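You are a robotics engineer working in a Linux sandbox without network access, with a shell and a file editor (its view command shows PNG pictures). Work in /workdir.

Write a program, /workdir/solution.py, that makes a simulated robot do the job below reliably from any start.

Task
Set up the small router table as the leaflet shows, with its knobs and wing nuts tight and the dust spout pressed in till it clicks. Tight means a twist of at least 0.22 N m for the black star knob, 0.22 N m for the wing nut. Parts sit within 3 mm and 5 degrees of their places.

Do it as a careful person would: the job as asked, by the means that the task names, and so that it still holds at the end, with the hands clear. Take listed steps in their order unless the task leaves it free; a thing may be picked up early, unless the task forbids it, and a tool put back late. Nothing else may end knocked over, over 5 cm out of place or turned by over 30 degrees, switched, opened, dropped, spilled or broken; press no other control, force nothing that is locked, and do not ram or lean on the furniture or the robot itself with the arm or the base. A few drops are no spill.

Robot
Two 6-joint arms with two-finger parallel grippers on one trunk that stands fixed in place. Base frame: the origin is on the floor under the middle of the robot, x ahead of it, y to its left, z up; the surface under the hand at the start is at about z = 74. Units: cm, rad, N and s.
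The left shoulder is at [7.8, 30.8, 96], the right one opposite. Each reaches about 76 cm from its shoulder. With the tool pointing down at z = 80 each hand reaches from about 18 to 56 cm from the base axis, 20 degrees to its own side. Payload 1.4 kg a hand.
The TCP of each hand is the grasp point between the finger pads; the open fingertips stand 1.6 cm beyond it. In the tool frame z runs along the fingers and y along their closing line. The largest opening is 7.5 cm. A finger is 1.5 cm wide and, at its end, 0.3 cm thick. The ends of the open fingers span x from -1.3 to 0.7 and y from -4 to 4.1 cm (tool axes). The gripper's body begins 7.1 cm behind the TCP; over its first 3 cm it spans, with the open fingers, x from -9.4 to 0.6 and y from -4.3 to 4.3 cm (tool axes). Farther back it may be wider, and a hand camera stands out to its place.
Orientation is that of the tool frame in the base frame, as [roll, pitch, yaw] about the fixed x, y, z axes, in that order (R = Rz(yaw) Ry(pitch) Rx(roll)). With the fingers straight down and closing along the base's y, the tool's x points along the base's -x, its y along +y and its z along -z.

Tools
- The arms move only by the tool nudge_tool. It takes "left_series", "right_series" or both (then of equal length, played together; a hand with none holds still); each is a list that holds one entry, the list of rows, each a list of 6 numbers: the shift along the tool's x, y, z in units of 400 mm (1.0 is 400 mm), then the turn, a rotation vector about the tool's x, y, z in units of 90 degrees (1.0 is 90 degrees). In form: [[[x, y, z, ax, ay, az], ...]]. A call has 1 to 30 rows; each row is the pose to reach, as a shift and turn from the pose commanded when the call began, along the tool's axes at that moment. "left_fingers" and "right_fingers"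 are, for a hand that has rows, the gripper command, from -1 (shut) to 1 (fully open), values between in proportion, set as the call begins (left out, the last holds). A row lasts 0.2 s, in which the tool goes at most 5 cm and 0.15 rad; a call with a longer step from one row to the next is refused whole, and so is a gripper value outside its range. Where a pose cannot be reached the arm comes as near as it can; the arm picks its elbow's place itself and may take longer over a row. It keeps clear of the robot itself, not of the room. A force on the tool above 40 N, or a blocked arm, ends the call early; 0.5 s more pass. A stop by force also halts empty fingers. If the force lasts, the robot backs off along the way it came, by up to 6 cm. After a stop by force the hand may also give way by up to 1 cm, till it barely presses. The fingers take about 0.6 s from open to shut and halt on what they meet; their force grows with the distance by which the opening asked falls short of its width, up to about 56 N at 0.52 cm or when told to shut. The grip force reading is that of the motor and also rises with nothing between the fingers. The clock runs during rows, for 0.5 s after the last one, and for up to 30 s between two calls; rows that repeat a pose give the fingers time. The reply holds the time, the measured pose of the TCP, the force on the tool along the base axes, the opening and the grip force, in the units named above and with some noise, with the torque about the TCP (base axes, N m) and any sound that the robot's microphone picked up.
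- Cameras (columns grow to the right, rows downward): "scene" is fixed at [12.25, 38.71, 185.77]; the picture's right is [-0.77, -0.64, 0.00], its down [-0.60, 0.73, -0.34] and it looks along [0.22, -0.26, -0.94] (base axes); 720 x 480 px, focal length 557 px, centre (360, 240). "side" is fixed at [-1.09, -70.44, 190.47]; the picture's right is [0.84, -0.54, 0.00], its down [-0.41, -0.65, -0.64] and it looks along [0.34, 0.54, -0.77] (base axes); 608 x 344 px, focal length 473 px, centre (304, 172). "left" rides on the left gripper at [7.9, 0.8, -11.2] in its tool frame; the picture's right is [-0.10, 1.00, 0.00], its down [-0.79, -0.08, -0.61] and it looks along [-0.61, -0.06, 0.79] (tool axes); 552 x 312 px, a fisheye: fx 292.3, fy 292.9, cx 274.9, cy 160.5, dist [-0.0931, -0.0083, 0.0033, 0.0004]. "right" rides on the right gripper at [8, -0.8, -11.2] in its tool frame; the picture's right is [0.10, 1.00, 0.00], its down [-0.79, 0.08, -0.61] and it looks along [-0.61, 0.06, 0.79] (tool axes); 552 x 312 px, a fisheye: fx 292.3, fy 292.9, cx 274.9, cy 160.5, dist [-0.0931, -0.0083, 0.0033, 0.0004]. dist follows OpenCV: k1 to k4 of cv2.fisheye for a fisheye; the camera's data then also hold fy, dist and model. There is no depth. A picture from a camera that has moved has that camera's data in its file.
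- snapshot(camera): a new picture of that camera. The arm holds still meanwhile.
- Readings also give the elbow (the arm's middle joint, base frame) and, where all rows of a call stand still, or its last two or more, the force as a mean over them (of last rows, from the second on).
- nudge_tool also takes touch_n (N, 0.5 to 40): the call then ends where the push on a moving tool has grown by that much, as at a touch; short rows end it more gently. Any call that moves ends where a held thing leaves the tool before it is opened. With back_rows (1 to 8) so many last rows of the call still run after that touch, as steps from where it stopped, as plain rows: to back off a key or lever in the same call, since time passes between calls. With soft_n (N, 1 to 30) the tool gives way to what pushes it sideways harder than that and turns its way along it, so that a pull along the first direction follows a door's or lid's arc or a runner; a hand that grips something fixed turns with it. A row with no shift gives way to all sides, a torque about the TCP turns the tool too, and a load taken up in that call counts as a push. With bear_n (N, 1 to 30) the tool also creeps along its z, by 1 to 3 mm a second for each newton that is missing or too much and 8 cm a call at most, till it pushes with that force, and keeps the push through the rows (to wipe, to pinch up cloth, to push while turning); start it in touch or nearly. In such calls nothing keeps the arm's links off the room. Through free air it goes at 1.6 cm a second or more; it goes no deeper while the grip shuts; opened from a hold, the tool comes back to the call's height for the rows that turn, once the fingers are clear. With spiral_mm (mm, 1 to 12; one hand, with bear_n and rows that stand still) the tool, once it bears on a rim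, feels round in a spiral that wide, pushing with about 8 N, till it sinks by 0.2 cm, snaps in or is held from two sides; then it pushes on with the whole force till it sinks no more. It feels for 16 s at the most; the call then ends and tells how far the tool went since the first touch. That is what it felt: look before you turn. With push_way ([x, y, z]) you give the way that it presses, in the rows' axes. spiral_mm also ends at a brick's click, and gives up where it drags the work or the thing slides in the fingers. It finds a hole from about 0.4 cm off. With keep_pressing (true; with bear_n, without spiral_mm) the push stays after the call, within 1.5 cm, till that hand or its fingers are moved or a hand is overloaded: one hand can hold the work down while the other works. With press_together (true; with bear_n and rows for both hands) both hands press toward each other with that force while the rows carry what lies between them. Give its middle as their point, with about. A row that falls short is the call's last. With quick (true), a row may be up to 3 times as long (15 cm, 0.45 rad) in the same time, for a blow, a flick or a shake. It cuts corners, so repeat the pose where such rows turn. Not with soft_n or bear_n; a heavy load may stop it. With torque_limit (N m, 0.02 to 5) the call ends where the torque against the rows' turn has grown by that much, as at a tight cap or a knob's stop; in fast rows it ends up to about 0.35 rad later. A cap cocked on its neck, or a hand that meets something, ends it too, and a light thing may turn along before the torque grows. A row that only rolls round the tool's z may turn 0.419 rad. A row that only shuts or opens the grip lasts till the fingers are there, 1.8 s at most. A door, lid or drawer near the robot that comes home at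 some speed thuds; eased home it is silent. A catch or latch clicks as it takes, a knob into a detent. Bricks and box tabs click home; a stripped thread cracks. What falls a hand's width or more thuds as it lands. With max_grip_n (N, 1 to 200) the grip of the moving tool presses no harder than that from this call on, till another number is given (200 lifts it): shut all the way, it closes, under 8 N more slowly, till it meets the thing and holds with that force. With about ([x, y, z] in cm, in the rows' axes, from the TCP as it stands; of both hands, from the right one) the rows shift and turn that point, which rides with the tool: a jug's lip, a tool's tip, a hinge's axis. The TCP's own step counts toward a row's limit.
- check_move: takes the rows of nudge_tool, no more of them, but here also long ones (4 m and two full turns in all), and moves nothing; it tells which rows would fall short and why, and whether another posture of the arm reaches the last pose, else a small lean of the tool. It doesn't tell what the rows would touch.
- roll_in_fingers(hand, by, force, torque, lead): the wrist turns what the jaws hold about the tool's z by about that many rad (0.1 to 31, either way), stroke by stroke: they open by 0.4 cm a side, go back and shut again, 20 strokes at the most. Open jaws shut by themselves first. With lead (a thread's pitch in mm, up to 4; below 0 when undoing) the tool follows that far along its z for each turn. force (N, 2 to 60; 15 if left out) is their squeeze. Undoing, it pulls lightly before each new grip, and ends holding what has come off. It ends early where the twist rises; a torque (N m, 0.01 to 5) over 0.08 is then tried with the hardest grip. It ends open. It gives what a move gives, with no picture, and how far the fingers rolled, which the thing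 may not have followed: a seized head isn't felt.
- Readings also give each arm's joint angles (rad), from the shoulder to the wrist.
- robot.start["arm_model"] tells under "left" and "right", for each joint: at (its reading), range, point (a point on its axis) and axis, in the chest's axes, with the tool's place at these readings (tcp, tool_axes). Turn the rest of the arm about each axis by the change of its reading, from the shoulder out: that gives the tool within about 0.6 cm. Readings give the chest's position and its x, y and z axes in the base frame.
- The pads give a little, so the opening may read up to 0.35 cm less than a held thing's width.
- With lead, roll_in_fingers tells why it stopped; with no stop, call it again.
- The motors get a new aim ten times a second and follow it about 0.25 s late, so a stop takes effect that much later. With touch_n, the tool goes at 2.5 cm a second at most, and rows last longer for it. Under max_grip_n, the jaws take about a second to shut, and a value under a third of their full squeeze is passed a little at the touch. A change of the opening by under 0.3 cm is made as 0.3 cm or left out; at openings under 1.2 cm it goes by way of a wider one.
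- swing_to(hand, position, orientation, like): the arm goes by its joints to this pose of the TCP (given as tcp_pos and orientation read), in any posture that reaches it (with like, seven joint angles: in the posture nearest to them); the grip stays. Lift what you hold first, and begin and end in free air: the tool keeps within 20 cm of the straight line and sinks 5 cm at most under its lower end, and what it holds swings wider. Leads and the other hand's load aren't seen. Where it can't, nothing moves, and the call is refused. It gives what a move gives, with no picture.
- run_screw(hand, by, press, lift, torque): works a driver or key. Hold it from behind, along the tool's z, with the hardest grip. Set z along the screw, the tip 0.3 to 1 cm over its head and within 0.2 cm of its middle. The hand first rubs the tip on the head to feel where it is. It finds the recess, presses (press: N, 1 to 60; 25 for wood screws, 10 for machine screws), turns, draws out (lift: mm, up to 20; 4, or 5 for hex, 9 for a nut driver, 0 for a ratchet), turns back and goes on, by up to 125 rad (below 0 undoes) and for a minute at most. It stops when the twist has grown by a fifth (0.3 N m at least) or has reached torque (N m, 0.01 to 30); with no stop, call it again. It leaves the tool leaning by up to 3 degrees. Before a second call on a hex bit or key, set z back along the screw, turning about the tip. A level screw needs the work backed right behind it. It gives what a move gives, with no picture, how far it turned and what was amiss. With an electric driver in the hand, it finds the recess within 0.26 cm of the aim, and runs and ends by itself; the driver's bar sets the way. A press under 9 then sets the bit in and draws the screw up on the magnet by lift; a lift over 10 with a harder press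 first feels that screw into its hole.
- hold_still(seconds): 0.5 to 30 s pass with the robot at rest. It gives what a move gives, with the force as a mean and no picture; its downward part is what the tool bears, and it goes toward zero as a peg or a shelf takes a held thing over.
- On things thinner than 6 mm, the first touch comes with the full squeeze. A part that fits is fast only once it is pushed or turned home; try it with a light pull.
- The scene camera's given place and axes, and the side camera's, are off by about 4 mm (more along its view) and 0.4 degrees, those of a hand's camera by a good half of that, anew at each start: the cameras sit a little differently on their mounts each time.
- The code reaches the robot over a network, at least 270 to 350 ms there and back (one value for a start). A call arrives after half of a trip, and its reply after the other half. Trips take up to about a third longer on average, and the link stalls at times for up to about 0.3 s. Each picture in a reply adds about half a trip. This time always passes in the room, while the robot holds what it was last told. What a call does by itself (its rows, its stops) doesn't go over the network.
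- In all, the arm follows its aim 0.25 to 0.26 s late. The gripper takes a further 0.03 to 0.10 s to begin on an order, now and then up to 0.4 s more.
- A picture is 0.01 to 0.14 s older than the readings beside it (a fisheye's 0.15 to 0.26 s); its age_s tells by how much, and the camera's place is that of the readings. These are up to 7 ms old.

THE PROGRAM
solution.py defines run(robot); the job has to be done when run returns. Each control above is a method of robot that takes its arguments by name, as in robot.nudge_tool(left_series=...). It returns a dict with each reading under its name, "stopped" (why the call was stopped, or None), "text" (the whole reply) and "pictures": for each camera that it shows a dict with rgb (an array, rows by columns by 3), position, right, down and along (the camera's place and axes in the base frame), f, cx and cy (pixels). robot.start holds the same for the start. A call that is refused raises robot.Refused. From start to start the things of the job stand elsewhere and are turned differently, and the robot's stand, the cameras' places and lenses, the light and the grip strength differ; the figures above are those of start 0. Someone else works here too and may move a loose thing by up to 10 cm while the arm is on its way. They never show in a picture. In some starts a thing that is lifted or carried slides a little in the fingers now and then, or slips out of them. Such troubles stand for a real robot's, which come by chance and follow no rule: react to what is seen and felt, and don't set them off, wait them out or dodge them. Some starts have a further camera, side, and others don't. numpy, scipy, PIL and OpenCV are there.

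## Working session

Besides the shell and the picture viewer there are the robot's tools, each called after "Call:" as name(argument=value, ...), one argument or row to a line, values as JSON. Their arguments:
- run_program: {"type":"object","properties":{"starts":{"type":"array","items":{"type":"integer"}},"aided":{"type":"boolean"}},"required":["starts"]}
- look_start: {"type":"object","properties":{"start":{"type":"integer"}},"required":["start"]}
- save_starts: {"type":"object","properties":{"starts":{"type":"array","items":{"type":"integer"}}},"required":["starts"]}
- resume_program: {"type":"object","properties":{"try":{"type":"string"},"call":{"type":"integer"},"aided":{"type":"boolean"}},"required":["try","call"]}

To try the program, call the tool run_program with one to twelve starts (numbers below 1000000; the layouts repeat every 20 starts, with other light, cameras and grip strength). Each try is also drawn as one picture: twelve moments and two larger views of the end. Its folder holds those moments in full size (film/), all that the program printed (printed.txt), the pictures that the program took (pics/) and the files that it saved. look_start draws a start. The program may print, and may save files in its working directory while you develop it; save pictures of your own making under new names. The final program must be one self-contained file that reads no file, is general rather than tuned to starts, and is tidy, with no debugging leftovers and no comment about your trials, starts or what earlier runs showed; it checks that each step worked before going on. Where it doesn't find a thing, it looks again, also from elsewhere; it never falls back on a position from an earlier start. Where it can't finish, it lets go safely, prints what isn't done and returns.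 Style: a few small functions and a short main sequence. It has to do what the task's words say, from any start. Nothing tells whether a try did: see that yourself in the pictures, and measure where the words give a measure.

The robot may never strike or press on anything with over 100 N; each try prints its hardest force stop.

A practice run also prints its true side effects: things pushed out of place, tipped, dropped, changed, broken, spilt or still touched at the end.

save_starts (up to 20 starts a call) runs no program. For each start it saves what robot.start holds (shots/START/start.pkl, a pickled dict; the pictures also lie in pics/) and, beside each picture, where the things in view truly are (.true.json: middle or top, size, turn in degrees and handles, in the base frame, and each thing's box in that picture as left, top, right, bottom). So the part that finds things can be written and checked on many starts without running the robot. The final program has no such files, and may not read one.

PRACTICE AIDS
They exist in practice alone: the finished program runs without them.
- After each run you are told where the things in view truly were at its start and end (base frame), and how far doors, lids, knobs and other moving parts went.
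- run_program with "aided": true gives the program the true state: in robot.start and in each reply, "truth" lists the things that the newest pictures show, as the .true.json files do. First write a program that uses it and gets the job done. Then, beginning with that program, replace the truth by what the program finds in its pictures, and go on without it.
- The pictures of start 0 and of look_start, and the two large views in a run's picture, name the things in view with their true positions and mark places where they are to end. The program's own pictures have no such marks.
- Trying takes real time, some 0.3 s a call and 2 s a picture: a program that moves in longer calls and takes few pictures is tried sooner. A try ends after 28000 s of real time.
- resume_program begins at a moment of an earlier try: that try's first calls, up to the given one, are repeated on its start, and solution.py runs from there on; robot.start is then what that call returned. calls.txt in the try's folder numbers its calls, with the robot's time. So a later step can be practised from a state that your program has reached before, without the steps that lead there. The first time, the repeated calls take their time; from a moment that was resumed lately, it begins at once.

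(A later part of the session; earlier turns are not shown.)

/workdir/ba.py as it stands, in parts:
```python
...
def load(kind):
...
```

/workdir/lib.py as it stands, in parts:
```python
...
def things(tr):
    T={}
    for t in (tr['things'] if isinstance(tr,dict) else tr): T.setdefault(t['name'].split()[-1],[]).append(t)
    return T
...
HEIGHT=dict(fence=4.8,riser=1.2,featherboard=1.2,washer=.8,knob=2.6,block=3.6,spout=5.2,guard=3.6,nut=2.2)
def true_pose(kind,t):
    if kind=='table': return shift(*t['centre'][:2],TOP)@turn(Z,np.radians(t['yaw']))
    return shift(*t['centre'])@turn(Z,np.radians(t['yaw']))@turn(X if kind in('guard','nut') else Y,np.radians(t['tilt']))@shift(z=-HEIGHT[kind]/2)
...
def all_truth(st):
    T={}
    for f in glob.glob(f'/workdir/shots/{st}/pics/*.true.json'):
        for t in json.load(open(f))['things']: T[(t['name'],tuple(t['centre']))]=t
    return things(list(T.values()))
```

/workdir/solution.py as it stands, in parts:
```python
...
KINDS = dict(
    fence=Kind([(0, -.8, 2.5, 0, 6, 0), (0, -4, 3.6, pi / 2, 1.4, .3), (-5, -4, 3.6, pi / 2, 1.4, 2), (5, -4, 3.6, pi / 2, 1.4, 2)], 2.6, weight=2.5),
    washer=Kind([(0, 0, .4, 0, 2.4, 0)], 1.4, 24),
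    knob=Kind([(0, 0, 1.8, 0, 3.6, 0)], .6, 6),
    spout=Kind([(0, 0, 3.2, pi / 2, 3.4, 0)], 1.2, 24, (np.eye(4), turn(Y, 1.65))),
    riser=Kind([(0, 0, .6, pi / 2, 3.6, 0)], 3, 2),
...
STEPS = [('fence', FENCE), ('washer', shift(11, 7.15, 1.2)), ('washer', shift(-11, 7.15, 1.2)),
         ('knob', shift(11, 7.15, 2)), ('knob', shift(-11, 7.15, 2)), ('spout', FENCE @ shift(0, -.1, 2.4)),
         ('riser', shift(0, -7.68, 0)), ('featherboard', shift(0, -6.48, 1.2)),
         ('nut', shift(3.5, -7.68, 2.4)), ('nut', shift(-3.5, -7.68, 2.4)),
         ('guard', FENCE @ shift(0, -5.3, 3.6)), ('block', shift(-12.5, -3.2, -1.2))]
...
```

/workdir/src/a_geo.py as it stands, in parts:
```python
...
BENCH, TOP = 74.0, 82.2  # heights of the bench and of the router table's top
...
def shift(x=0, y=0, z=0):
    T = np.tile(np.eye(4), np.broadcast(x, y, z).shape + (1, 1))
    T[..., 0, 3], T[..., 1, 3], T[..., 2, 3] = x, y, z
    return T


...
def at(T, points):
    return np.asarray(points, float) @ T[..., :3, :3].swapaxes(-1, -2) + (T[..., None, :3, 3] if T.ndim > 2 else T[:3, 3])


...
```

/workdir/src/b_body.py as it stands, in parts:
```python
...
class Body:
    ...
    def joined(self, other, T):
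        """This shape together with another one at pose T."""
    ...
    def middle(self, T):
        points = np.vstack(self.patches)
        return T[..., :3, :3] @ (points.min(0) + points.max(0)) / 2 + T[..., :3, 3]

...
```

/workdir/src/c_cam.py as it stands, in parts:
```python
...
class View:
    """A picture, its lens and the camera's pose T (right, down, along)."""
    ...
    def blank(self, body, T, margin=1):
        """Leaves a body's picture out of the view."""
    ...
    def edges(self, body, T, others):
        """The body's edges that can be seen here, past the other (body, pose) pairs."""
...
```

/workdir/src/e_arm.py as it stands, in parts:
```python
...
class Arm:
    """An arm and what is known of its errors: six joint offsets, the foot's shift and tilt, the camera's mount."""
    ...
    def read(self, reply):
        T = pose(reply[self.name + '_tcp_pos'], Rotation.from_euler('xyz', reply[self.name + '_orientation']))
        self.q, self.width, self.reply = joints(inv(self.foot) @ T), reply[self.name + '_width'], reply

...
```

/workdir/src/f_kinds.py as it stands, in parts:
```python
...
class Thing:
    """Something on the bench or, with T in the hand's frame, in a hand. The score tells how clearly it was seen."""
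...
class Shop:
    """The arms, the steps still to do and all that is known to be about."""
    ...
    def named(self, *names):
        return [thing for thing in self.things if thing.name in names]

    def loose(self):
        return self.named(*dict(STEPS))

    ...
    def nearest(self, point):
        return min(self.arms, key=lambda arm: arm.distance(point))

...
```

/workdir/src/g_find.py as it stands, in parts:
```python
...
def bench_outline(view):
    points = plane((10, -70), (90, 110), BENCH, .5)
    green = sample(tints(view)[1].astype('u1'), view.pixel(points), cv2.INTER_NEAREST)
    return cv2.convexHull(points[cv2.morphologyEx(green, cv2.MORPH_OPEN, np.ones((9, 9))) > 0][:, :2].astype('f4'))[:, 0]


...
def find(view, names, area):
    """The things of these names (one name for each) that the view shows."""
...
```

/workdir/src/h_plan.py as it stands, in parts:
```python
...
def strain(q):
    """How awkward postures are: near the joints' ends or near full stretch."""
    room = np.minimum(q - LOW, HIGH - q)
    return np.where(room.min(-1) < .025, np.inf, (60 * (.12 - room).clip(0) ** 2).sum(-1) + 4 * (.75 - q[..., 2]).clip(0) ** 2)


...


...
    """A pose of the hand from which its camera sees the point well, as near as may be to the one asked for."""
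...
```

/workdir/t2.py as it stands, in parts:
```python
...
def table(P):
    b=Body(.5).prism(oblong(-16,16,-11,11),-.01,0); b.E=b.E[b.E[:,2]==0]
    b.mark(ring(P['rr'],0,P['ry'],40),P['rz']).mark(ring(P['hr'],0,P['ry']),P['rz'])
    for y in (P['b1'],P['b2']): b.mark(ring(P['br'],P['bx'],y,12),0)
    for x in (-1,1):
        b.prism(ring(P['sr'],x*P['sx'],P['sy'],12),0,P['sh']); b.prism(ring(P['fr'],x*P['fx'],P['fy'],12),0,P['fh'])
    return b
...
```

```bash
    points = plane(shop.bench.min(0), shop.bench.max(0), BENCH + 1, 2).reshape(-1, 3)
    room = np.minimum(gaps_to(things, points, 3) + 3, inside(shop.bench, points) + 1)
    left, right = (abs(arm.distance(points) - 40) for arm in shop.arms)
    chosen = []
    for far in (left, np.maximum(left, right)) * 6 + (right,) * 2:
        chosen.append(points[(room - .03 * far ** 2 * (far > 9) - .05 * far - 99 * (room < 3.5)).argmax()])
        room = np.where(norm(points - chosen[-1], axis=1) < 4, 0, room)
    return chosen


def stages(shop, part, things):
    """Free poses on the bench where the part may be put down and taken again."""
    lying = np.vstack([part.kind.lying(rest, pi / 8) for rest in part.kind.rests[:min(part.kind.usual, 2)]])
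    poses = part.body.on_bench(np.vstack([shift(*(spot - part.body.middle(lying)).T) @ lying for spot in spots(shop, things)]))
    points = at(poses, part.body.edges[::7, :3])
    return poses[np.minimum(gaps_to(things, points), inside(shop.bench, points)).min(1) > 1.5]


def first_leg(shop, part, goal, keep_off=()):
    """The cheapest way to the goal, by the bench if need be; without a goal, to any free spot. Gives the first arm,
    its grasp, the width, where the part goes and whether that is the goal; or None."""
    things, choice = shop.others(part), grasps(part)
    poses = np.array([part.T, *stages(shop, part, things + list(keep_off))])
    costs = np.array([grasp_costs(arm, part, poses, things, choice) for arm in shop.arms])
    left = np.zeros(len(poses))
    if goal is not None:
        final = grasp_costs(shop.arms[0], part, goal[None], things, choice, part.kind.travel + 1)
        costs, poses = np.concatenate([costs, [final, final + np.inf]], 1), np.vstack([poses, [goal]])
        left = np.r_[left + np.inf, 0]
    best = costs.min(2)
    for _ in range(4):
        onward = best + left[:, None] + 1.5
        left = np.minimum(left, (best + onward[:, 1:].min(1, initial=np.inf, keepdims=True)).min((0, 2)))
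    total = best[:, :1] + onward[:, 1:]
    if np.isinf(total.min(initial=np.inf)):
        log('plan', part.name, 'NONE', part.middle(), 'take', best[:, 0].min(1), 'goal', best[0, -1].min(), len(poses))  #dev
        return None
    a, stage, g = np.unravel_index(total.argmin(), total.shape)
    take, put = part.kind.spins[costs[a, [0, stage + 1], :, g].argmin(1)]
    log('plan', part.name, part.middle()[:2], len(poses), 'cost', total.min().round(1), shop.arms[a].name, 'first', best[a, 0, g].round(1), 'to', 'goal' if goal is not None and stage == len(poses) - 2 else poses[stage + 1][:2, 3], best[a, stage + 1, g].round(1), 'lean', *(np.degrees(np.arccos(-(T @ choice[0][g])[2, 2])).round() for T in (part.T @ take, poses[stage + 1] @ put)))  #dev
    return shop.arms[a], take @ choice[0][g], choice[1][g], poses[stage + 1] @ put @ inv(take), goal is not None and stage == len(poses) - 2


def curve(knots, t):
    return np.c_[(1 - t) ** 3, 3 * t * (1 - t) ** 2, 3 * t * t * (1 - t), t ** 3] @ knots


def route(shop, arm, end):
    """Joint angles along a short way to the end that keeps the hand, and what it holds, clear of the things."""
    start, rng, balls = arm.angles(), np.random.default_rng(0), gripper_balls(arm.width)
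    if arm.held:
        outline = at(arm.held.T, arm.held.body.edges[::9, :3])
        balls = np.vstack([balls, np.c_[outline, np.full(len(outline), .1)]])
    knots = np.tile([start, start, end, end], (70, 1, 1))
    knots[:, 1:3] += np.array([[1], [-1]]) * (end - start) * rng.uniform(0, .4, (70, 2, 1)) ** 1.5
    knots[1:, 1:3, 1:4] += rng.uniform(0, 1, (69, 2, 1)) * (rng.normal([.1, 1.2, 1.1], .25, (69, 2, 3)) - knots[1:, 1:3, 1:4])
    for spread in (.15, .1, .1, .05, .05):
        knots[:, 1:3] = knots[:, 1:3].clip(LOW + .05, HIGH - .05)
        paths = curve(knots, np.r_[0, eased(11)])
        gaps = np.minimum(*clearances(arm, paths, balls, shop.things))
        lengths = norm(np.diff(paths, axis=1) * [45, 45, 35, 25, 25, 25], axis=2).sum(1)
        costs = lengths + 10 * ((3.5 - gaps).clip(0) ** 2).sum(1) + 300 * (.8 - gaps).clip(0).sum(1)
        if arm.held:
            costs += 5 * (3 - inside(shop.bench, (arm.foot @ links(paths)[3])[..., :3, 3])).clip(0).sum(1)
        best = costs.argmin()
        chosen, gaps, length = knots[best].copy(), gaps[best], lengths[best]
        if gaps[3:-3].min() > 2.5 and not arm.held:
            break
        knots[:] = chosen
        knots[1:, 1:3] += rng.normal(0, spread, (69, 2, 6))
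    log('route', arm.name, (arm.foot @ links(end)[3])[:3, 3], 'len', length.round(), 'gap', gaps[[0, -1]], gaps[1:-1].min().round(1))  #dev
    if gaps.min() < min(0, gaps[0] - .2) or np.isinf(strain(end)):
        raise Trouble(f'there is no free way for the {arm.name} arm')
    return curve(chosen, eased(length / 4.5))


def park(shop, arm):
    q = np.array([np.sign(arm.foot[1, 3]) * 1.4, .1, 1.55, 1.4, 0, 0])
    if abs(arm.angles() - q).max() > .2:
        arm.follow(route(shop, arm, q))


def travel(shop, arm, T, opening=None):
    """Takes the hand to T, with the other arm out of the way."""
    park(shop, shop.arms[arm is shop.arms[0]])
    arm.width = opening or arm.width
    arm.follow(route(shop, arm, arm.solve(T)), opening=opening and min(opening, 7.5))


def viewpoint(shop, arm, point, roll=0, lean=0, distance=7):
    """A pose of the hand from which its camera sees the point well, as near as may be to the one asked for."""
    rolls, leans, far = (grid.ravel() for grid in np.meshgrid(np.arange(-4, 5) * .4, np.arange(-1, 7) * .18, distance + np.arange(9) * 3))
    bearing = np.arctan2(*(point - arm.foot[:3, 3])[1::-1])
    hands = shift(*point) @ turn(Z, bearing) @ turn(Y, -leans) @ DOWN @ turn(Z, rolls) @ shift(.3 * far, 0, -far)
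    q, eyes = arm.solve(hands), (hands @ arm.mount)[:, :3, 3]
    cost = strain(q) + (rolls - roll) ** 2 + (leans - lean) ** 2 + far / 10
    cost += (3 - np.minimum(*clearances(arm, q, gripper_balls(7.5), shop.things))).clip(0) ** 2 * 3
    for thing in shop.named('table', 'leaflet', 'fence'):
        if thing.gaps(point) > .3:
            cost += 5 * thing.body.hides(at(inv(thing.T), point), at(inv(thing.T), eyes), -.3)
    return hands[cost.argmin()]
E
cat > src/i_see.py <<'E'


# ---------------------------------------------------------------- keeping track of the things

SURE = .45  # the score of a thing that was seen clearly


def note(shop, view, area, below=2):
    """Replaces the parts in an area that the view should show, if their score is below this, by those it does show."""
    for thing in shop.named('table', 'leaflet'):
        view.blank(thing.body, thing.T)
    for part in shop.loose():
        if part.score < below and inside(area, part.middle()) > 0 and view.shows(at(part.T, part.body.edges[:, :3])).mean() > .8:
            shop.things.remove(part)
    for part in shop.loose():
        view.blank(part.body, part.T)
    names = [name for name, _ in shop.steps] + ['rack']
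    found = [thing for thing in find(view, names, area) if thing.score > SURE]
    for _ in range(2):
        for thing in found:
            if thing.name != 'rack' or not shop.named('rack'):
                shop.things.append(thing)
            view.blank(thing.body, thing.T)
            log('   noted', thing.name, thing.middle(), round(thing.score, 2), np.array(thing.dev), off(thing.name, thing.T))  #dev
        found = find(view, shop.lacking(), area)


def place_table(shop, view, camera):
    """Finds the table in a fixed camera's view; the first time, the view is set right by it."""
    for seen in find(view, ['table'], shop.bench):
        if shop.table is None:
            shop.table = Thing('table', level(seen.T, shift(z=TOP)))
            shop.things.append(shop.table)
        T = min(level(seen.T, shop.table.T) @ turn(Z, [0, pi]), key=lambda T: norm(between(T, shop.table.T)[3:]))
        log('table seen', camera, seen.score, between(shop.table.T, T))  #dev
        if camera not in shop.cameras:
            seen = refine(view, shop.table.body, T, within(2, 2, .6, .007, .007, .1))[0]
            view.T = shop.cameras[camera] = shop.table.T @ inv(seen) @ view.T
        elif camera == next(iter(shop.cameras)) and norm(between(T, shop.table.T) * [1, 1, 1, 0, 0, 15]) > .7:
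            shop.table.T = T


def survey(shop):
    """Looks over the bench with the fixed cameras."""
    for arm in shop.arms:
        park(shop, arm)
    for camera, below in (('scene', 2), ('side', SURE)):
        if camera in shop.robot.start['pictures']:
            view = View(shop.robot.snapshot(camera=camera)['pictures'][camera])
            view.T = shop.cameras.get(camera, view.T)
            shop.bench = bench_outline(view) if shop.bench is None else shop.bench
            place_table(shop, view, camera)
            if not shop.named('leaflet'):
                shop.things += find(view, ['leaflet'], shop.bench)
            if camera in shop.cameras:
                note(shop, view, work_area(shop), below)
    if shop.table is None:
        raise Trouble('the router table is not to be seen')


def work_area(shop):
    """The part of the bench that belongs to this job."""
    near = oblong(0, 100, *(shop.table.T[1, 3] + [-70, 58]))
    return cv2.intersectConvexConvex(shop.bench.astype('f4'), near.astype('f4'))[1][:, 0]


def sight_table(shop, arm, view, doubt=.1):
    """Places the table in the view, and learns from it; it may have moved by doubt. Gives its pose, or None."""
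    table, cover = shop.table, shop.cover(shop.table)
    slant = np.diag(inv(arm.known))[3] ** .5
    for start in (table.T, None)[slant > .012 or doubt > .2:]:
        start = jiggle(view, table.body, table.T, np.r_[[.6] * 3, [max(slant, .012)] * 3], cover) if start is None else start
        seen, share, trust = refine(view, table.body, start, within(1, 1, 1, .05, .05, .05), cover)
        log('table', arm.name, 'share', round(share, 2), 'sd', np.diag(inv(trust)) ** .5 * [10, 10, 10, 1e3, 1e3, 1e3])  #dev
        shot('table', view, table, seen)  #dev
        if share > .55:
            seen = arm.learn(view, seen, trust, table.T, [doubt, doubt, .01, 0, 0, doubt / 15])
            table.T = level(seen, table.T) if doubt else table.T
            return seen


def look_at_table(shop, arm, doubt, *posture):
    middle = shop.table.T[:3, 3]
    travel(shop, arm, viewpoint(shop, arm, middle + unit(arm.foot[:3, 3] - middle) * [4, 4, 0], *posture), 7.5)
    return sight_table(shop, arm, arm.look(), doubt) is not None


def calibrate(shop, arm):
    """Learns the arm's errors from looking at the table in several postures."""
    postures = (0, 0, 10), (1.2, 0, 8), (1.2, .5, 8), (0, .55, 6), (-1.2, .5, 8), (-1.2, 0, 8)
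    if sum(look_at_table(shop, arm, 0, *posture) for posture in postures) < 2:
        raise Trouble(f'the {arm.name} camera does not find the table')


def look_at(shop, point, radius, distance):
    arm = shop.nearest(point)
    travel(shop, arm, viewpoint(shop, arm, point, distance=distance), 7.5)
    note(shop, arm.look(), cv2.intersectConvexConvex(work_area(shop), ring(radius, *point[:2]).astype('f4'))[1][:, 0])


def examine(shop, part):
    """Looks at a part from close by. Gives it as it is seen now, or None."""
    point, size = part.middle(), norm(np.ptp(part.body.edges[:, :3], axis=0))
    log('examine', part.name, point)  #dev
    shop.things.remove(part)
    shop.things.append(Thing(part.name, part.T, -1))
    look_at(shop, point, 10, 4 + size / 2.5)
    shop.things = [thing for thing in shop.things if thing.score >= 0]
    near = [thing for thing in shop.named(part.name) if norm(thing.middle() - point) < 11]
    return min(near, key=lambda thing: norm(thing.middle() - point), default=None)


def take_stock(shop, names):
    """Checks the doubtful parts, then goes over the bench with the hands' cameras while one of these is lacking."""
    for part in shop.loose():
        if part.score < SURE and part in shop.things:
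            examine(shop, part)
    area = work_area(shop)
    points = plane(area.min(0) + 7, area.max(0), BENCH + 1, 13).reshape(-1, 3)
    for point in points[(gaps_to(shop.named('table', 'leaflet'), points) > -4) & (inside(area, points) > 0)]:
        if set(names) & set(shop.lacking()) and shop.nearest(point).distance(point) < 78:
            log('sweep', point, shop.lacking())  #dev
            with suppress(Trouble):
                look_at(shop, point, 15, 12)


def seek(shop, name):
    """A part of this kind, seen from close by."""
    for _ in range(4):
        if not shop.named(name):
            survey(shop)
            take_stock(shop, [name])
        for part in sorted(shop.named(name), key=lambda part: shop.arms[0].distance(part.middle()))[:1]:
            part = examine(shop, part)
            if part:
                return part
    raise Trouble(f'no {name} is to be found')


def sight_part(shop, arm, part):
    """Places a part on the bench more exactly, from where the hand is."""
    view, cover = arm.look(), shop.cover(part)
    start = jiggle(view, part.body, part.T, [.3, .3, .1, .002, .002, .002], cover)
    seen, share, trust = refine(view, part.body, start, within(.5, .5, .2, .02, .02, .15), cover)
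    log('part', part.name, 'share', round(share, 2), 'moved', between(part.T, seen) * [10, 10, 10, 57, 57, 57], 'truth', off(part.name, seen))  #dev
    shot('part', view, part, seen)  #dev
    if share < .25:
        raise Trouble(f'the {part.name} is not where it was')
    rest = min((level(seen, rest) for rest in part.kind.rests), key=lambda T: norm(between(T, seen)[3:]))
    part.T = arm.learn(view, seen, trust, part.body.on_bench(rest), [9, 9, .15, .08, .08, 9])


def sight_held(arm, view):
    """Places the held part in the hand."""
    part, hand = arm.held, arm.hand()
    axes = np.kron(np.eye(2), hand[:3, :3])
    seen, share, _ = refine(view, part.body, hand @ part.T, axes @ within(.25, .15, .2, .012, .06, .012) @ axes.T, prior=hand @ part.gripped)
    log('held', part.name, 'share', round(share, 2), 'moved', between(part.T, inv(hand) @ seen) * [10, 10, 10, 57, 57, 57], 'truth', off(part.name, seen), 'w', arm.width)  #dev
    shot('held', view, part, seen)  #dev
    if share < .2 or arm.width < .6:
        raise Trouble(f'the {part.name} is not in the hand as it should be')
    part.T = inv(hand) @ seen
E
cat > src/j_hand.py <<'E'


# ---------------------------------------------------------------- moving things about

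def approach(shop, arm, part, G, width):
    """Puts the open fingers round a part for grasp G, looking at it on the way."""
    travel(shop, arm, hands_at(part, part.T, G) @ shift(z=-4.5), width + LEAD)
    sight_part(shop, arm, part)
    arm.line(hands_at(part, part.T, G) @ shift(z=-2.2))
    sight_part(shop, arm, part)
    arm.line(hands_at(part, part.T, G), 1)


def back_off(arm, opening):
    arm.grip(opening)
    arm.line(arm.hand() @ shift(z=-4), 1.5)


def pick(shop, arm, part, G, width):
    approach(shop, arm, part, G, width)
    arm.grip(0)
    log('grip', part.name, arm.width, rd(arm))  #dev
    if abs(arm.width - width) > .55:
        back_off(arm, width + LEAD)
        raise Trouble(f'the fingers missed the {part.name}')
    aimed = between(np.eye(4), inv(arm.hand()) @ part.T @ G)
    part.gripped = part.T = shift(aimed[0], 0, aimed[2]) @ turn(Y, aimed[4]) @ inv(G)
    shop.things.remove(part)
    arm.held, arm.load = part, np.r_[0, 0, part.kind.weight, 0, 0, 0]
    arm.line(shift(z=2) @ arm.hand() @ shift(z=-2), 1.5)
    sight_held(arm, arm.look())


def release(arm):
    part, opening = arm.held, arm.width + 1.3
    part.T, arm.held, arm.load = arm.hand() @ part.T, None, np.zeros(6)
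    back_off(arm, opening)


def put(shop, arm, T):
    """Sets the held part down on the bench."""
    part = arm.held
    travel(shop, arm, shift(z=1.5) @ T @ inv(part.T) @ shift(z=-2))
    sight_held(arm, arm.look())
    arm.line(shift(z=.6) @ T @ inv(part.T), 1.5)
    arm.line(shift(z=-.15) @ T @ inv(part.T), .5)
    shop.things.append(part)
    release(arm)
    part.T = level(part.T, T)


def drag(shop, part):
    """Draws a part that is out of reach nearer, with the fingertips pressed on it."""
    arm, things = shop.nearest(part.middle()), shop.others(part)
    way = unit((arm.foot[:3, 3] - part.middle()) * [1, 1, 0])
    steps = at(turn(Z, [0, .3, -.3, .6, -.6, .9, -.9]), [way * 2, way * 4, way * 7])
    free = np.minimum.accumulate(gaps_to(things, at(part.T, part.body.edges[::5, :3]) + steps[:, :, None]).min(2), 1) > .3
    step = steps.reshape(-1, 3)[(free * (steps @ way)).argmax()]
    rolls, leans, sides = (grid.ravel() for grid in np.meshgrid(np.arange(-6, 7) * .3, np.arange(15) * .09, [-.3, 0, .3]))
    tools = turn(Z, np.arctan2(-way[1], -way[0]) + sides) @ turn(Y, -leans) @ DOWN @ turn(Z, rolls)
    tips = at(tools, [[-1.2, 0, 1.6], [.7, 0, 1.6]])
    tools = shift(*-tips[np.arange(len(tips)), tips[..., 2].argmin(1)].T) @ tools
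    q = arm.solve(shift(*handhold(part, way)) @ tools)
    gap, bench = clearances(arm, q, gripper_balls(0), things)
    cost = strain(q) + leans ** 2 + sides ** 2 + .1 * rolls ** 2 + np.where((gap < .3) | (bench < .1), np.inf, 0)
    log('drag', part.name, arm.name, step, 'cost', cost.min(), 'roll', rolls[cost.argmin()], 'lean', leans[cost.argmin()], q[cost.argmin()])  #dev
    if np.isinf(cost.min()) or not free.any():
        raise Trouble(f'the {part.name} is out of reach')
    tool = tools[cost.argmin()]
    travel(shop, arm, shift(*(handhold(part, way) + 2 * Z + 2 * way)) @ tool, .01)
    with suppress(Trouble):
        sight_part(shop, arm, part)
    start, push = shift(*handhold(part, way)) @ tool, np.r_[0, 0, -3, 0, 0, 0]
    arm.line(shift(z=.8) @ start, 1)
    arm.line(start, .5, push=push)
    log('pressed', between(start, arm.hand()) * [10, 10, 10, 1e3, 1e3, 1e3], rd(arm))  #dev
    arm.line(shift(*step) @ start, .8, push=push)
    arm.line(shift(*(step + 3 * Z)) @ start, 1)
    part.T = shift(*step) @ part.T


def handhold(part, way):
    """A point on top of the part's bulk; on a long part, near the end that lies this way."""
    bulk = max(part.body.corners, key=lambda corners: ConvexHull(corners).volume)
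    columns = at(part.T, bulk.mean(0)) + np.arange(17)[:, None, None] * way + np.arange(5, -1, -.05)[:, None] * Z
    hits = part.gaps(columns) < 0
    column = max(hits.any(1).argmin() - 3, 0)
    return columns[column, hits[column].argmax()]


def carry(shop, part, goal, keep_off=()):
    """Takes the part toward the goal, and leaves it in the left hand once it is held fit to go there. Gives the goal as
    the part is turned. Without a goal, the part goes to a free spot."""
    for _ in range(12):
        leg = first_leg(shop, part, goal, keep_off)
        if leg is None:
            free(shop, part, goal)
        else:
            arm, G, width, target, last = leg
            pick(shop, arm, part, G, width)
            if last:
                return target
            put(shop, arm, target)
        name, part = part.name, examine(shop, part)
        if part is None:
            raise Trouble(f'the {name} is lost from sight')
        if leg and goal is None:
            return None
    raise Trouble(f'the {part.name} did not get where it should')


def free(shop, part, goal):
    """Makes a part that no hand can take well takeable: moves its neighbour away, or draws it nearer."""
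    neighbours = [thing for thing in shop.loose() if thing is not part and thing.gaps(part.middle()) < 4]
    if goal is not None and neighbours and shop.nearest(part.middle()).distance(part.middle()) < 60:
        carry(shop, min(neighbours, key=lambda thing: thing.gaps(part.middle())), None, [Thing('table', shift(*part.T[:2, 3], TOP))])
    else:
        drag(shop, part)


def hauled(T, studs, steps):
    """The poses that the table goes through as these studs are drawn by these steps; it trails behind."""
    poses = [T @ shift(*0 * studs.T)]
    for _ in range(6):
        arms = (poses[-1][:, :3, :3] @ studs[..., None])[..., 0] * [1, 1, 0]
        angles, pivots = np.cross(arms, steps / 6)[:, 2] / (16 ** 2 + (arms ** 2).sum(1)), poses[-1][:, :3, 3] + arms
        poses.append(shift(*(pivots + steps / 6).T) @ turn(Z, angles) @ shift(*-pivots.T) @ poses[-1])
    return np.stack(poses, 1)


def best_haul(shop, reach):
    """The stud and the step that best bring the next place within reach, the table's poses, and the parts in the way."""
    arm, table, done = shop.arms[0], shop.table, len(STEPS) - len(shop.steps)
    free_studs = STUDS[[done < 7, done < 7, done < 2, done < 3]]
    studs, ways, lengths = (grid.ravel() for grid in np.meshgrid(range(len(free_studs)), np.arange(36) * pi / 18, np.arange(2, 19, 2)))
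    studs, steps = free_studs[studs], lengths[:, None] * turn(Z, ways)[:, :3, 0]
    poses = hauled(table.T, studs, steps)
    rim = at(poses, table.body.edges[:216:4, :3] - 7.6 * Z)
    far = arm.distance(at(poses[:, -1], [place[:3, 3] for _, place in shop.steps]))
    cost = lengths / 4 + 5 * (far[:, 0] - reach + 1.5).clip(0) + .4 * (far - 47).clip(0).sum(1)
    cost += (1 - inside(shop.bench, rim[:, -1]).min(1)).clip(0) ** 3 / 4 + 3 * norm(poses[:, -1, :3, 0] + Y * np.sign(-table.T[1, 0]), axis=1) ** 2
    blocking = {}
    for thing in shop.others(table):
        gaps = thing.gaps(rim).min(2)
        blocking[thing] = gaps[:, 1:].min(1) < np.minimum(1, gaps[:, 0] - .1)
        cost += blocking[thing] * (6 if thing in shop.loose() else 999)
    best = cost.argmin()
    log('haul', studs[best], steps[best], 'cost', cost[best].round(1), 'far', far[best].round(), 'yaw', np.degrees(between(table.T, poses[best, -1])[5]).round(), 'edge', inside(shop.bench, rim[best, -1]).min().round(1), [t.name for t in blocking if blocking[t][best]])  #dev
    return studs[best], steps[best], poses[best], [thing for thing in shop.loose() if blocking[thing][best]]


def haul(shop, stud, step):
    """Draws the table by a stud."""
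    arm, handle = shop.arms[0], Thing('stud', shift(*at(shop.table.T, stud)))
    table = Thing('table', shop.table.T @ shift(z=-1.6))
    choice = grasps(handle)
    costs = grasp_costs(arm, handle, handle.T[None], shop.others(shop.table) + [bare(shop.table, stud)], choice)[0]
    ends = shift(*step) @ handle.T @ handle.kind.spins[:, None] @ choice[0]
    costs += strain(arm.solve(ends))
    if np.isinf(costs.min()):
        raise Trouble('the table cannot be taken hold of')
    spin, g = np.unravel_index(costs.argmin(), costs.shape)
    G = handle.kind.spins[spin] @ choice[0][g]
    travel(shop, arm, hands_at(handle, handle.T, G) @ shift(z=-4), 2.8)
    if sight_table(shop, arm, arm.look(), .3) is None:
        raise Trouble('the table is not where it was')
    start = hands_at(handle, shift(*at(shop.table.T, stud)), G)
    arm.line(start, 1)
    arm.grip(0)
    log('stud', arm.width)  #dev
    arm.line(shift(*step) @ start, 1, push=np.r_[7 * unit(step), 0, 0, 0])
    log('hauled', between(shift(*step) @ start, arm.hand()) * [10, 10, 10, 1e3, 1e3, 1e3], rd(arm))  #dev
    arm.follow([arm.angles()])
    shop.table.T = hauled(shop.table.T, stud[None], between(start, arm.hand())[None, :3] * [1, 1, 0])[0, -1]
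    back_off(arm, 2.8)


def bare(table, stud):
    """The table without this stud."""
    rest = Thing('table', table.T)
    rest.body = Body(1)
    for corners in table.body.corners:
        if norm(corners.mean(0)[:2] - stud[:2]) > .1:
            rest.body.solid(corners)
    return rest


def bring_table(shop):
    """Draws the table nearer, if the next place is too far for the left arm."""
    name, place = shop.steps[0]
    reach = 49 if name in ('washer', 'knob', 'spout', 'nut') else 56
    for _ in range(6):
        if shop.arms[0].distance((shop.table.T @ place)[:3, 3]) < reach:
            return
        stud, step, poses, blocking = best_haul(shop, reach)
        for part in blocking[:1]:
            part = examine(shop, part)
            if part:
                carry(shop, part, None, [Thing('table', T) for T in poses[2::2]])
        if not blocking:
            haul(shop, stud, step)
            if not look_at_table(shop, shop.arms[0], 1):
                raise Trouble('the table is not where it should be')
    raise Trouble('the table cannot be brought within reach')
E
sed -i '/^    table = Thing(.table., shop.table.T @ shift(z=-1.6))/d' src/j_hand.py
cat > src/k_job.py <<'E'


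# ---------------------------------------------------------------- fitting the parts

PECKS = np.vstack([np.zeros((2, 2)), ring(.07, n=5), ring(.13, n=8), ring(.2, n=10)])
PITCH = dict(knob=.125, nut=.08)


def hover(shop, arm, place, height):
    """Brings the held part so high above its place. Gives the pose of that place, as the hand's camera has it."""
    for _ in range(2):
        view = arm.look()
        table = sight_table(shop, arm, view)
        sight_held(arm, view)
        if table is None:
            raise Trouble('the table is not where it was')
        arm.line(shift(z=height) @ table @ place @ inv(arm.held.T), 1)
    return table @ place


def height_over(arm, seat):
    return (arm.hand() @ arm.held.T)[2, 3] - seat[2, 3]


def start_on(shop, arm, place):
    """Sets the held part on its studs, its thread or its holes, feeling about if need be. Gives the seat that it found."""
    part, top = arm.held, arm.held.kind.travel
    travel(shop, arm, shift(z=top + 1.3) @ shop.table.T @ place @ inv(part.T))
    for n, aside in enumerate(PECKS):
        if n % 5 == 0:
            arm.line(shift(z=top + .6) @ shop.table.T @ place @ inv(part.T), 1)
            middle = hover(shop, arm, place, top + .5)
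        seat = shift(*aside) @ middle
        arm.line(shift(z=top + .2) @ seat @ inv(part.T), 1)
        arm.line(shift(z=top - .6) @ seat @ inv(part.T), .3)
        log('peck', part.name, n, between(seat, arm.hand() @ part.T) * [10, 10, 10, 1e3, 1e3, 1e3], rd(arm), tru(shop, part.name, place))  #dev
        if thread_takes(arm, seat) if part.name in THREADS else height_over(arm, seat) < top - .35:
            return seat
    raise Trouble(f'the {part.name} does not go in')


def twist(arm, seat, G, start, end, **options):
    """Turns the hand clockwise about a thread's axis; start and end are (angle, height)."""
    angles, heights = np.linspace(start, end, int(abs(end[0] - start[0]) / .12) + 2)[1:].T
    arm.follow(arm.solve(seat @ shift(z=heights) @ turn(Z, -angles) @ G), **options)


def thread_takes(arm, seat):
    """Gives the held part a short turn and a light pull. Tells whether it holds."""
    G, top = inv(arm.held.T), arm.held.kind.travel
    angle = min(.8, 1.9 - arm.q[5])
    twist(arm, seat, G, (0, top - .4), (angle, top - .4))
    low = height_over(arm, seat)
    arm.line(seat @ shift(z=top + .7) @ turn(Z, -angle) @ G, .5)
    log('pull', low, height_over(arm, seat), rd(arm))  #dev
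    if height_over(arm, seat) - low > .4:
        return False
    seat[:] = seat @ turn(Z, -angle)
    return True


def screw_down(arm, seat):
    """Turns the held part clockwise, half a turn at a time, till it is tight."""
    part, width = arm.held, arm.width
    G, lead, height = inv(part.T), THREADS[part.name] / (2 * pi), part.kind.travel
    angle, tight = 0, False
    arm.line(seat @ shift(z=height) @ G, .5)
    while not tight:
        if height < -.25 or abs(arm.width - width) > .5:
            raise Trouble(f'the {part.name} does not get tight')
        if arm.q[5] > 1.4:
            arm.follow([arm.angles()])
            arm.grip(width + 1.6)
            twist(arm, seat, G, (angle, height), (angle - pi, height))
            arm.grip(0)
            angle -= pi
        step = min(1.6 - arm.q[5], max((height - .12) / lead, .3))
        twist(arm, seat, G, (angle, height), (angle + step, height - lead * step))
        angle, height = angle + step, height - lead * step
        tight = arm.reply[arm.name + '_moment'][2] > .36
        log('screw', round(angle, 2), round(height * 10, 2), between(seat @ shift(z=height) @ turn(Z, -angle), arm.hand() @ part.T) * [10, 10, 10, 1e3, 1e3, 1e3], rd(arm))  #dev
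    arm.follow([arm.angles()])


def press_home(arm, seat, forces):
    """Presses the held part down, harder and harder, till it sits, or clicks if it has to."""
    part = arm.held
    for force in forces:
        arm.line(shift(z=-.05) @ seat @ inv(part.T), .5, push=np.r_[0, 0, -force, 0, 0, 0])
        log('press', force, between(seat, arm.hand() @ part.T) * [10, 10, 10, 1e3, 1e3, 1e3], rd(arm))  #dev
        if 'click' in arm.reply['text'] if part.name == 'spout' else height_over(arm, seat) < .12:
            arm.follow([arm.angles()])
            return
    raise Trouble(f'the {part.name} does not go home')


def check(shop, arm, part, place):
    """Sees whether the part sits in its place, and makes it a part of the table."""
    view = arm.look()
    table = sight_table(shop, arm, view)
    table = shop.table.T if table is None else table
    seat = table @ level(inv(table) @ part.T, place)
    seen, share, _ = refine(view, part.body, seat, within(.3, .3, .3, .03, .03, .1), shop.cover(part))
    miss = between(table @ place, seen)
    log('check', part.name, round(share, 2), miss * [10, 10, 10, 57, 57, 57], tru(shop, part.name, place))  #dev
    shot('check', view, part, seen)  #dev
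    if share < .25 or norm(miss[:3]) > .3:
        raise Trouble(f'the {part.name} does not sit in its place')
    fitted = level(inv(table) @ seen, place)
    fitted[:3, 3] = place[:3, 3]
    shop.table.body = shop.table.body.joined(part.body, fitted if part.name in THREADS else place)


def fit(shop):
    """Does the next step."""
    (name, place), arm = shop.steps[0], shop.arms[0]
    bring_table(shop)
    place = inv(shop.table.T) @ carry(shop, seek(shop, name), shop.table.T @ place)
    part = arm.held
    freeze(shop, ('held', place))  #dev
    seat = start_on(shop, arm, place)
    if name in THREADS:
        screw_down(arm, seat)
    else:
        press_home(arm, seat, range(0, 36, 5) if name == 'spout' else (0, 4, 8))
    release(arm)
    check(shop, arm, part, place)


def let_go(shop, arm):
    """Puts down what the hand holds, and draws the hand back."""
    arm.settle()
    part = arm.held
    with suppress(Trouble):
        if part and arm.width > .6:
            arm.line(shift(z=3) @ arm.hand(), 1)
            poses = stages(shop, part, shop.things)
            costs = grasp_costs(arm, part, poses, shop.things, (inv(part.T)[None], np.array([arm.width]), np.zeros(1)))[..., 0]
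            if np.isfinite(costs.min(initial=np.inf)):
                stage, spin = np.unravel_index(costs.argmin(), costs.shape)
                put(shop, arm, poses[stage] @ part.kind.spins[spin])
    arm.held, arm.load = None, np.zeros(6)
    with suppress(Trouble):
        if (arm.hand()[2, 3] < 95):
            back_off(arm, arm.width + 1.5)
    arm.settle()


def persist(shop, step):
    """Does a step; after any trouble it lets go, looks over the bench and tries again."""
    for tries_left in range(5, -1, -1):
        try:
            return step(shop)
        except Trouble as trouble:
            log('TROUBLE', trouble)  #dev
            for arm in shop.arms:
                let_go(shop, arm)
            if not tries_left:
                raise
            survey(shop)


def get_ready(shop):
    for arm in shop.arms:
        arm.settle()
    survey(shop)
    for arm in shop.arms:
        calibrate(shop, arm)
    take_stock(shop, dict(STEPS))
    leftmost = max(at(thing.T, thing.body.edges[:, :3])[:, 1].max() for thing in shop.loose() + [shop.table])
    shop.things.append(Thing('stores', shift(0, leftmost + 5, BENCH)))


def run(robot):
    shop = Shop(robot)
    try:
        persist(shop, get_ready)
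        while shop.steps:
            freeze(shop, len(STEPS) - len(shop.steps))  #dev
            persist(shop, fit)
            shop.steps.pop(0)
    except Trouble as trouble:
        print(f'Stopped, as {trouble}. Not done:', ', '.join(name for name, _ in shop.steps))
    for arm in shop.arms:
        with suppress(Trouble):
            park(shop, arm)
E
sed -i '/^PITCH = dict/d' src/k_job.py; sed -i 's/^STUDS = /THREADS = dict(knob=.125, nut=.08)  # their pitches\nSTUDS = /' src/f_kinds.py; ls src
```

```text
a_geo.py
b_body.py
c_cam.py
d_kin.py
e_arm.py
f_kinds.py
g_find.py
h_plan.py
i_see.py
j_hand.py
k_job.py
```

```bash
cd /workdir
cat > dry.py <<'E'
exec(open('lib.py').read())
import types,time,traceback,os
VERB=os.environ.get('V')
def log(*a):
    if VERB and (a[0] in('plan','drag','haul') or VERB=='2'): print('  ',*a)
    if a[0]=='plan': EV.append(a[1][:4]+('!' if a[2] is 'NONE' else a[6][0]+f'{a[5]:.0f}'))
    if a[0]=='drag': EV.append('DRAG')
    if a[0]=='haul': EV.append(f'HAUL{a[2][:2].round()}y{a[8]:.0f}e{a[10]:.0f}{a[11] or ""}')
rd=off=tru=shot=freeze=lambda *a:None
def follow(s,path,push=0,rest=1,opening=None,**o):
    if np.isinf(strain(np.array(path))).any(): EV.append('LIMIT')
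    s.q=s.aim=np.array(path[-1]); s.width=opening or s.width; s.reply={'left_moment':[0,0,1],'text':'click'}
Arm.follow=follow; Arm.look=lambda s:None; Arm.settle=lambda s:None
def grip(s,o): s.width=o or W[0]
Arm.grip=grip; W=[0]
_pick=pick
def pick(shop,arm,part,G,width): W[0]=width; _pick(shop,arm,part,G,width)
sight_part=sight_held=lambda *a:None
sight_table=lambda shop,*a:shop.table.T
def examine(shop,part):
    p=part.middle(); arm=shop.nearest(p); travel(shop,arm,viewpoint(shop,arm,p,distance=4+norm(np.ptp(part.body.edges[:,:3],axis=0))/2.5),7.5); return part
thread_takes=lambda *a:True
def check(shop,arm,part,place): shop.table.body=shop.table.body.joined(part.body,place)
CACHE=pickle.load(open('dry.pkl','rb')) if os.path.exists('dry.pkl') else {}
for st in map(int,sys.argv[1:]):
    S=pickle.load(open(f'shots/{st}/start.pkl','rb')); tr=all_truth(st); EV=[]; t0=time.time()
    shop=Shop(types.SimpleNamespace(start=S))
    if st not in CACHE:
        v=View(S['pictures']['scene']); b=bench_outline(v); L=find(v,['leaflet'],b)[0]; v.blank(L.body,L.T); R=find(v,['rack'],b)
        CACHE[st]=b,L.T,R[0].T if R else None; pickle.dump(CACHE,open('dry.pkl','wb'))
    shop.bench,L,R=CACHE[st]
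    shop.things+=[Thing(k,true_pose(k,t)) for k,ts in tr.items() for t in ts if k in HEIGHT or k=='table']+[Thing('leaflet',L)]+([Thing('rack',R)] if R is not None else [])
    shop.table=shop.named('table')[0]
    shop.things.append(Thing('stores',shift(0,5+max(at(t.T,t.body.edges[:,:3])[:,1].max() for t in shop.loose()),BENCH)))
    if os.environ.get('CACHE'): continue
    try:
        while shop.steps: fit(shop); shop.steps.pop(0)
    except Trouble as e: EV.append(f'TROUBLE {e}')
    print(st,*EV,f'{time.time()-t0:.0f}s',flush=True)
E
CACHE=1 python3 dry.py $(seq 0 19) 2>&1 | tail -3; V=1 python3 dry.py 1 2>&1 | tail -50
```

```text
/workdir/dry.py:6: SyntaxWarning: "is" with 'str' literal. Did you mean "=="?
  if a[0]=='plan': EV.append(a[1][:4]+('!' if a[2] is 'NONE' else a[6][0]+f'{a[5]:.0f}'))
/workdir/dry.py:6: SyntaxWarning: "is" with 'str' literal. Did you mean "=="?
  if a[0]=='plan': EV.append(a[1][:4]+('!' if a[2] is 'NONE' else a[6][0]+f'{a[5]:.0f}'))
   plan fence [48.1 49.9] 3 cost 1.5 left first 0.0 to goal 0.0 lean 10.0 10.0
   plan washer [ 27.7 -11.3] 16 cost 2.2 left first 0.0 to goal 0.7 lean 10.0 10.0
   plan washer [56.2  4.7] 16 cost 4.2 left first 0.3 to [29.5  1. ] 0.2 lean 15.0 15.0
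   plan washer [29.5  1. ] 16 cost 2.2 left first 0.0 to goal 0.7 lean 10.0 10.0
   plan knob [ 30.8 -23.3] 44 cost 2.4 left first 0.1 to goal 0.9 lean 26.0 26.0
   plan knob [ 42.7 -19.2] 44 cost 3.0 right first 0.0 to [29.5 -3. ] 0.0 lean 10.0 10.0
   plan knob [29.5 -3. ] 44 cost 1.5 left first 0.0 to goal 0.0 lean 10.0 10.0
   plan spout [58.4 73. ] 172 cost 7.5 left first 1.0 to [31.11 53.99] 0.6 lean 57.0 55.0
   plan spout [33.5 53. ] 172 cost 4.4 left first 0.7 to [29.5 -7. ] 0.7 lean 38.0 57.0
   plan spout [29.5 -7. ] 172 cost 1.5 left first 0.0 to goal 0.0 lean 10.0 10.0
   plan riser [34.2 70.8] 60 cost 2.2 left first 0.0 to goal 0.7 lean 10.0 10.0
   plan featherboard [44.9 60.7] 95 cost 1.8 left first 0.0 to goal 0.3 lean 10.0 10.0
   plan nut [44.89 -5.21] 338 cost 5.8 right first 0.0 to [29.92 -8.  ] 0.0 lean 3.0 3.0
   plan nut [29.5 -7. ] 338 cost 4.3 left first 0.6 to [35.5 57. ] 0.7 lean 54.0 36.0
   plan nut [35.5 57. ] 338 cost 1.6 left first 0.0 to goal 0.1 lean 10.0 10.0
   plan nut [64.79 -8.5 ] 338 cost 6.2 right first 0.3 to [29.92 -8.  ] 0.2 lean 34.0 34.0
   plan nut [29.5 -7. ] 338 cost 4.3 left first 0.6 to [35.5 57. ] 0.7 lean 54.0 36.0
   plan nut [35.5 57. ] 338 cost 1.6 left first 0.0 to goal 0.1 lean 10.0 10.0
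   plan guard [37.5 -5.2] 212 cost 2.8 left first 0.5 to goal 0.7 lean 26.0 15.0
1 fencl2 washl2 washl4 washl2 knobl2 knobr3 knobl2 spoul8 spoul4 spoul2 risel2 featl2 nutr6 nutl4 nutl2 nutr6 nutl4 nutl2 guarl3 TROUBLE there is no free way for the left arm 28s
```

```bash
cd /workdir; sed -i "s/if a\[2\] is 'NONE'/if isinstance(a[2],str)/" dry.py; sed -i 's/inside(shop.bench, points) + 1)/inside(shop.bench, points))/' src/h_plan.py; export OMP_NUM_THREADS=1 OPENBLAS_NUM_THREADS=1; V=2 python3 dry.py 1 2>&1 | tail -6;  (python3 dry.py $(seq 0 9) > /tmp/o1 2>&1 &  python3 dry.py $(seq 10 19) > /tmp/o2 2>&1; wait); cat /tmp/o1 /tmp/o2
```

```text
   route left [ 10.67  56.96 102.  ] len 85.0 gap [2.64 4.  ] 3.1
   route right [35.92 -6.56 82.93] len 98.0 gap [4.  2.9] 3.3
   plan guard [37.5 -5.2] 219 cost 2.8 left first 0.5 to goal 0.7 lean 26.0 15.0
   route right [ 10.67 -56.94 102.  ] len 98.0 gap [2.9 4. ] 3.2
   route left [35.6  -6.51 81.59] len 131.0 gap [4.   2.54] 3.0
1 fencl2 washl2 washl4 washl2 knobl2 knobr3 knobl2 spoul8 spoul4 spoul2 risel2 featl2 nutr6 nutl4 nutl2 nutr6 nutl4 nutl2 guarl3 TROUBLE there is no free way for the left arm 29s
0 fencl2 HAUL[-8.  6.]y-4e1 washl3 washr4 washl2 knobr3 knobl2 knobr3 knobl2 spoul4 spoul2 risel2 featl2 nutl6 nutl4 nutl2 nutr4 TROUBLE there is no free way for the right arm 24s
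1 fencl2 washl2 washl4 washl2 knobl2 knobr3 knobl2 spoul8 spoul4 spoul2 risel2 featl2 nutr6 nutl4 nutl2 nutr6 nutl4 nutl2 guarl3 TROUBLE there is no free way for the left arm 30s
2 fencl2 washl2 wash! DRAG wash! DRAG TROUBLE the washer is out of reach 4s
3 fencl2 HAUL[-6.  8.]y-1e-0 washl2 washl3 knobl2 knobr3 knobl2 spoul6 spoul4 spoul2 risel2 featl4 featl2 nutl6 nutr4 nutl2 nutr4 TROUBLE there is no free way for the right arm 28s
4 fencl2 HAUL[-8.  9.]y-7e1['washer'] washl2 HAUL[-8.  9.]y-7e1 washl2 washr4 washl2 knobl2 knobr3 knobl2 spoul4 TROUBLE there is no free way for the left arm 14s
5 fencl2 HAUL[-3.  9.]y4e0 washl2 washl3 knobl2 knobr3 knobl2 spoul8 spoul4 spoul2 risel2 featl2 nutr6 nutl4 nutl2 nut! DRAG nut! DRAG nut! DRAG TROUBLE the nut is out of reach 27s
Traceback (most recent call last):
  File "/workdir/dry.py", line 37, in <module>
    while shop.steps: fit(shop); shop.steps.pop(0)
                      ~~~^^^^^^
  File "/workdir/src/k_job.py", line 116, in fit
    bring_table(shop)
    ~~~~~~~~~~~^^^^^^
  File "/workdir/src/j_hand.py", line 194, in bring_table
    stud, step, poses, blocking = best_haul(shop, reach)
                                  ~~~~~~~~~^^^^^^^^^^^^^
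  File "/workdir/src/j_hand.py", line 136, in best_haul
    studs, steps = free_studs[studs], lengths[:, None] * turn(Z, ways)[:, :3, 0]
                   ~~~~~~~~~~^^^^^^^
IndexError: arrays used as indices must be of integer (or boolean) type
10 fencl2 HAUL[-6.  2.]y-7e4 washl2 washl2 knobl2 knobr3 knobl2 spou! DRAG spoul7 spoul4 spoul2 risel2 feat! DRAG featl4 featl2 nutr4 nutl2 nut! DRAG nut! DRAG nutr6 nutl4 TROUBLE there is no free way for the left arm 33s
11 fencl2 washl2 washl3 knobl2 knobr3 knobl2 spou! DRAG spou! DRAG spoul7 spoul4 spoul2 risel2 feat! DRAG feat! DRAG featl2 nutr4 nutl2 nutr4 nutl2 guarl3 bloc! DRAG TROUBLE the block is out of reach 35s
12 fencl2 washl2 washl2 knobl2 knobl2 spoul7 spoul4 TROUBLE there is no free way for the left arm 13s
13 fenc! DRAG fenc! DRAG TROUBLE the fence is out of reach 1s
14 fencl2 HAUL[-6.  0.]y-8e2 washr4 washl2 washr4 washl2 knobl2 knobl2 spou! DRAG spoul7 spoul4 spoul2 risel3 featl3 nutl4 nutl2 nutr4 nutl2 guarr6 guarl3 blocl2 35s
15 fenc! DRAG fenc! DRAG TROUBLE the fence is out of reach 1s
16 fencl2 HAUL[-3.  3.]y-1e6 washl2 washl2 knobl2 knobr3 knobl2 spoul6 spour4 spoul2 risel4 featl2 nutl4 TROUBLE there is no free way for the left arm 22s
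17 fencl2 HAUL[-10.  12.]y-4e-2['washer'] washr2 HAUL[-10.  12.]y-4e-2 washl2 washr4 washl2 knobl2 knobr3 knobl2 spoul6 spour4 spoul2 rise! DRAG TROUBLE there is no free way for the left arm 22s
18 fencl2 washl2 washl2 knobl2 knobl2 spoul6 spoul4 spoul2 risel2 featl4 featl2 nutl6 nutr4 nutl2 nutr4 TROUBLE there is no free way for the right arm 27s
19 fenc! DRAG fenc! DRAG fenc! DRAG fenc! DRAG TROUBLE the fence is out of reach 1s
```

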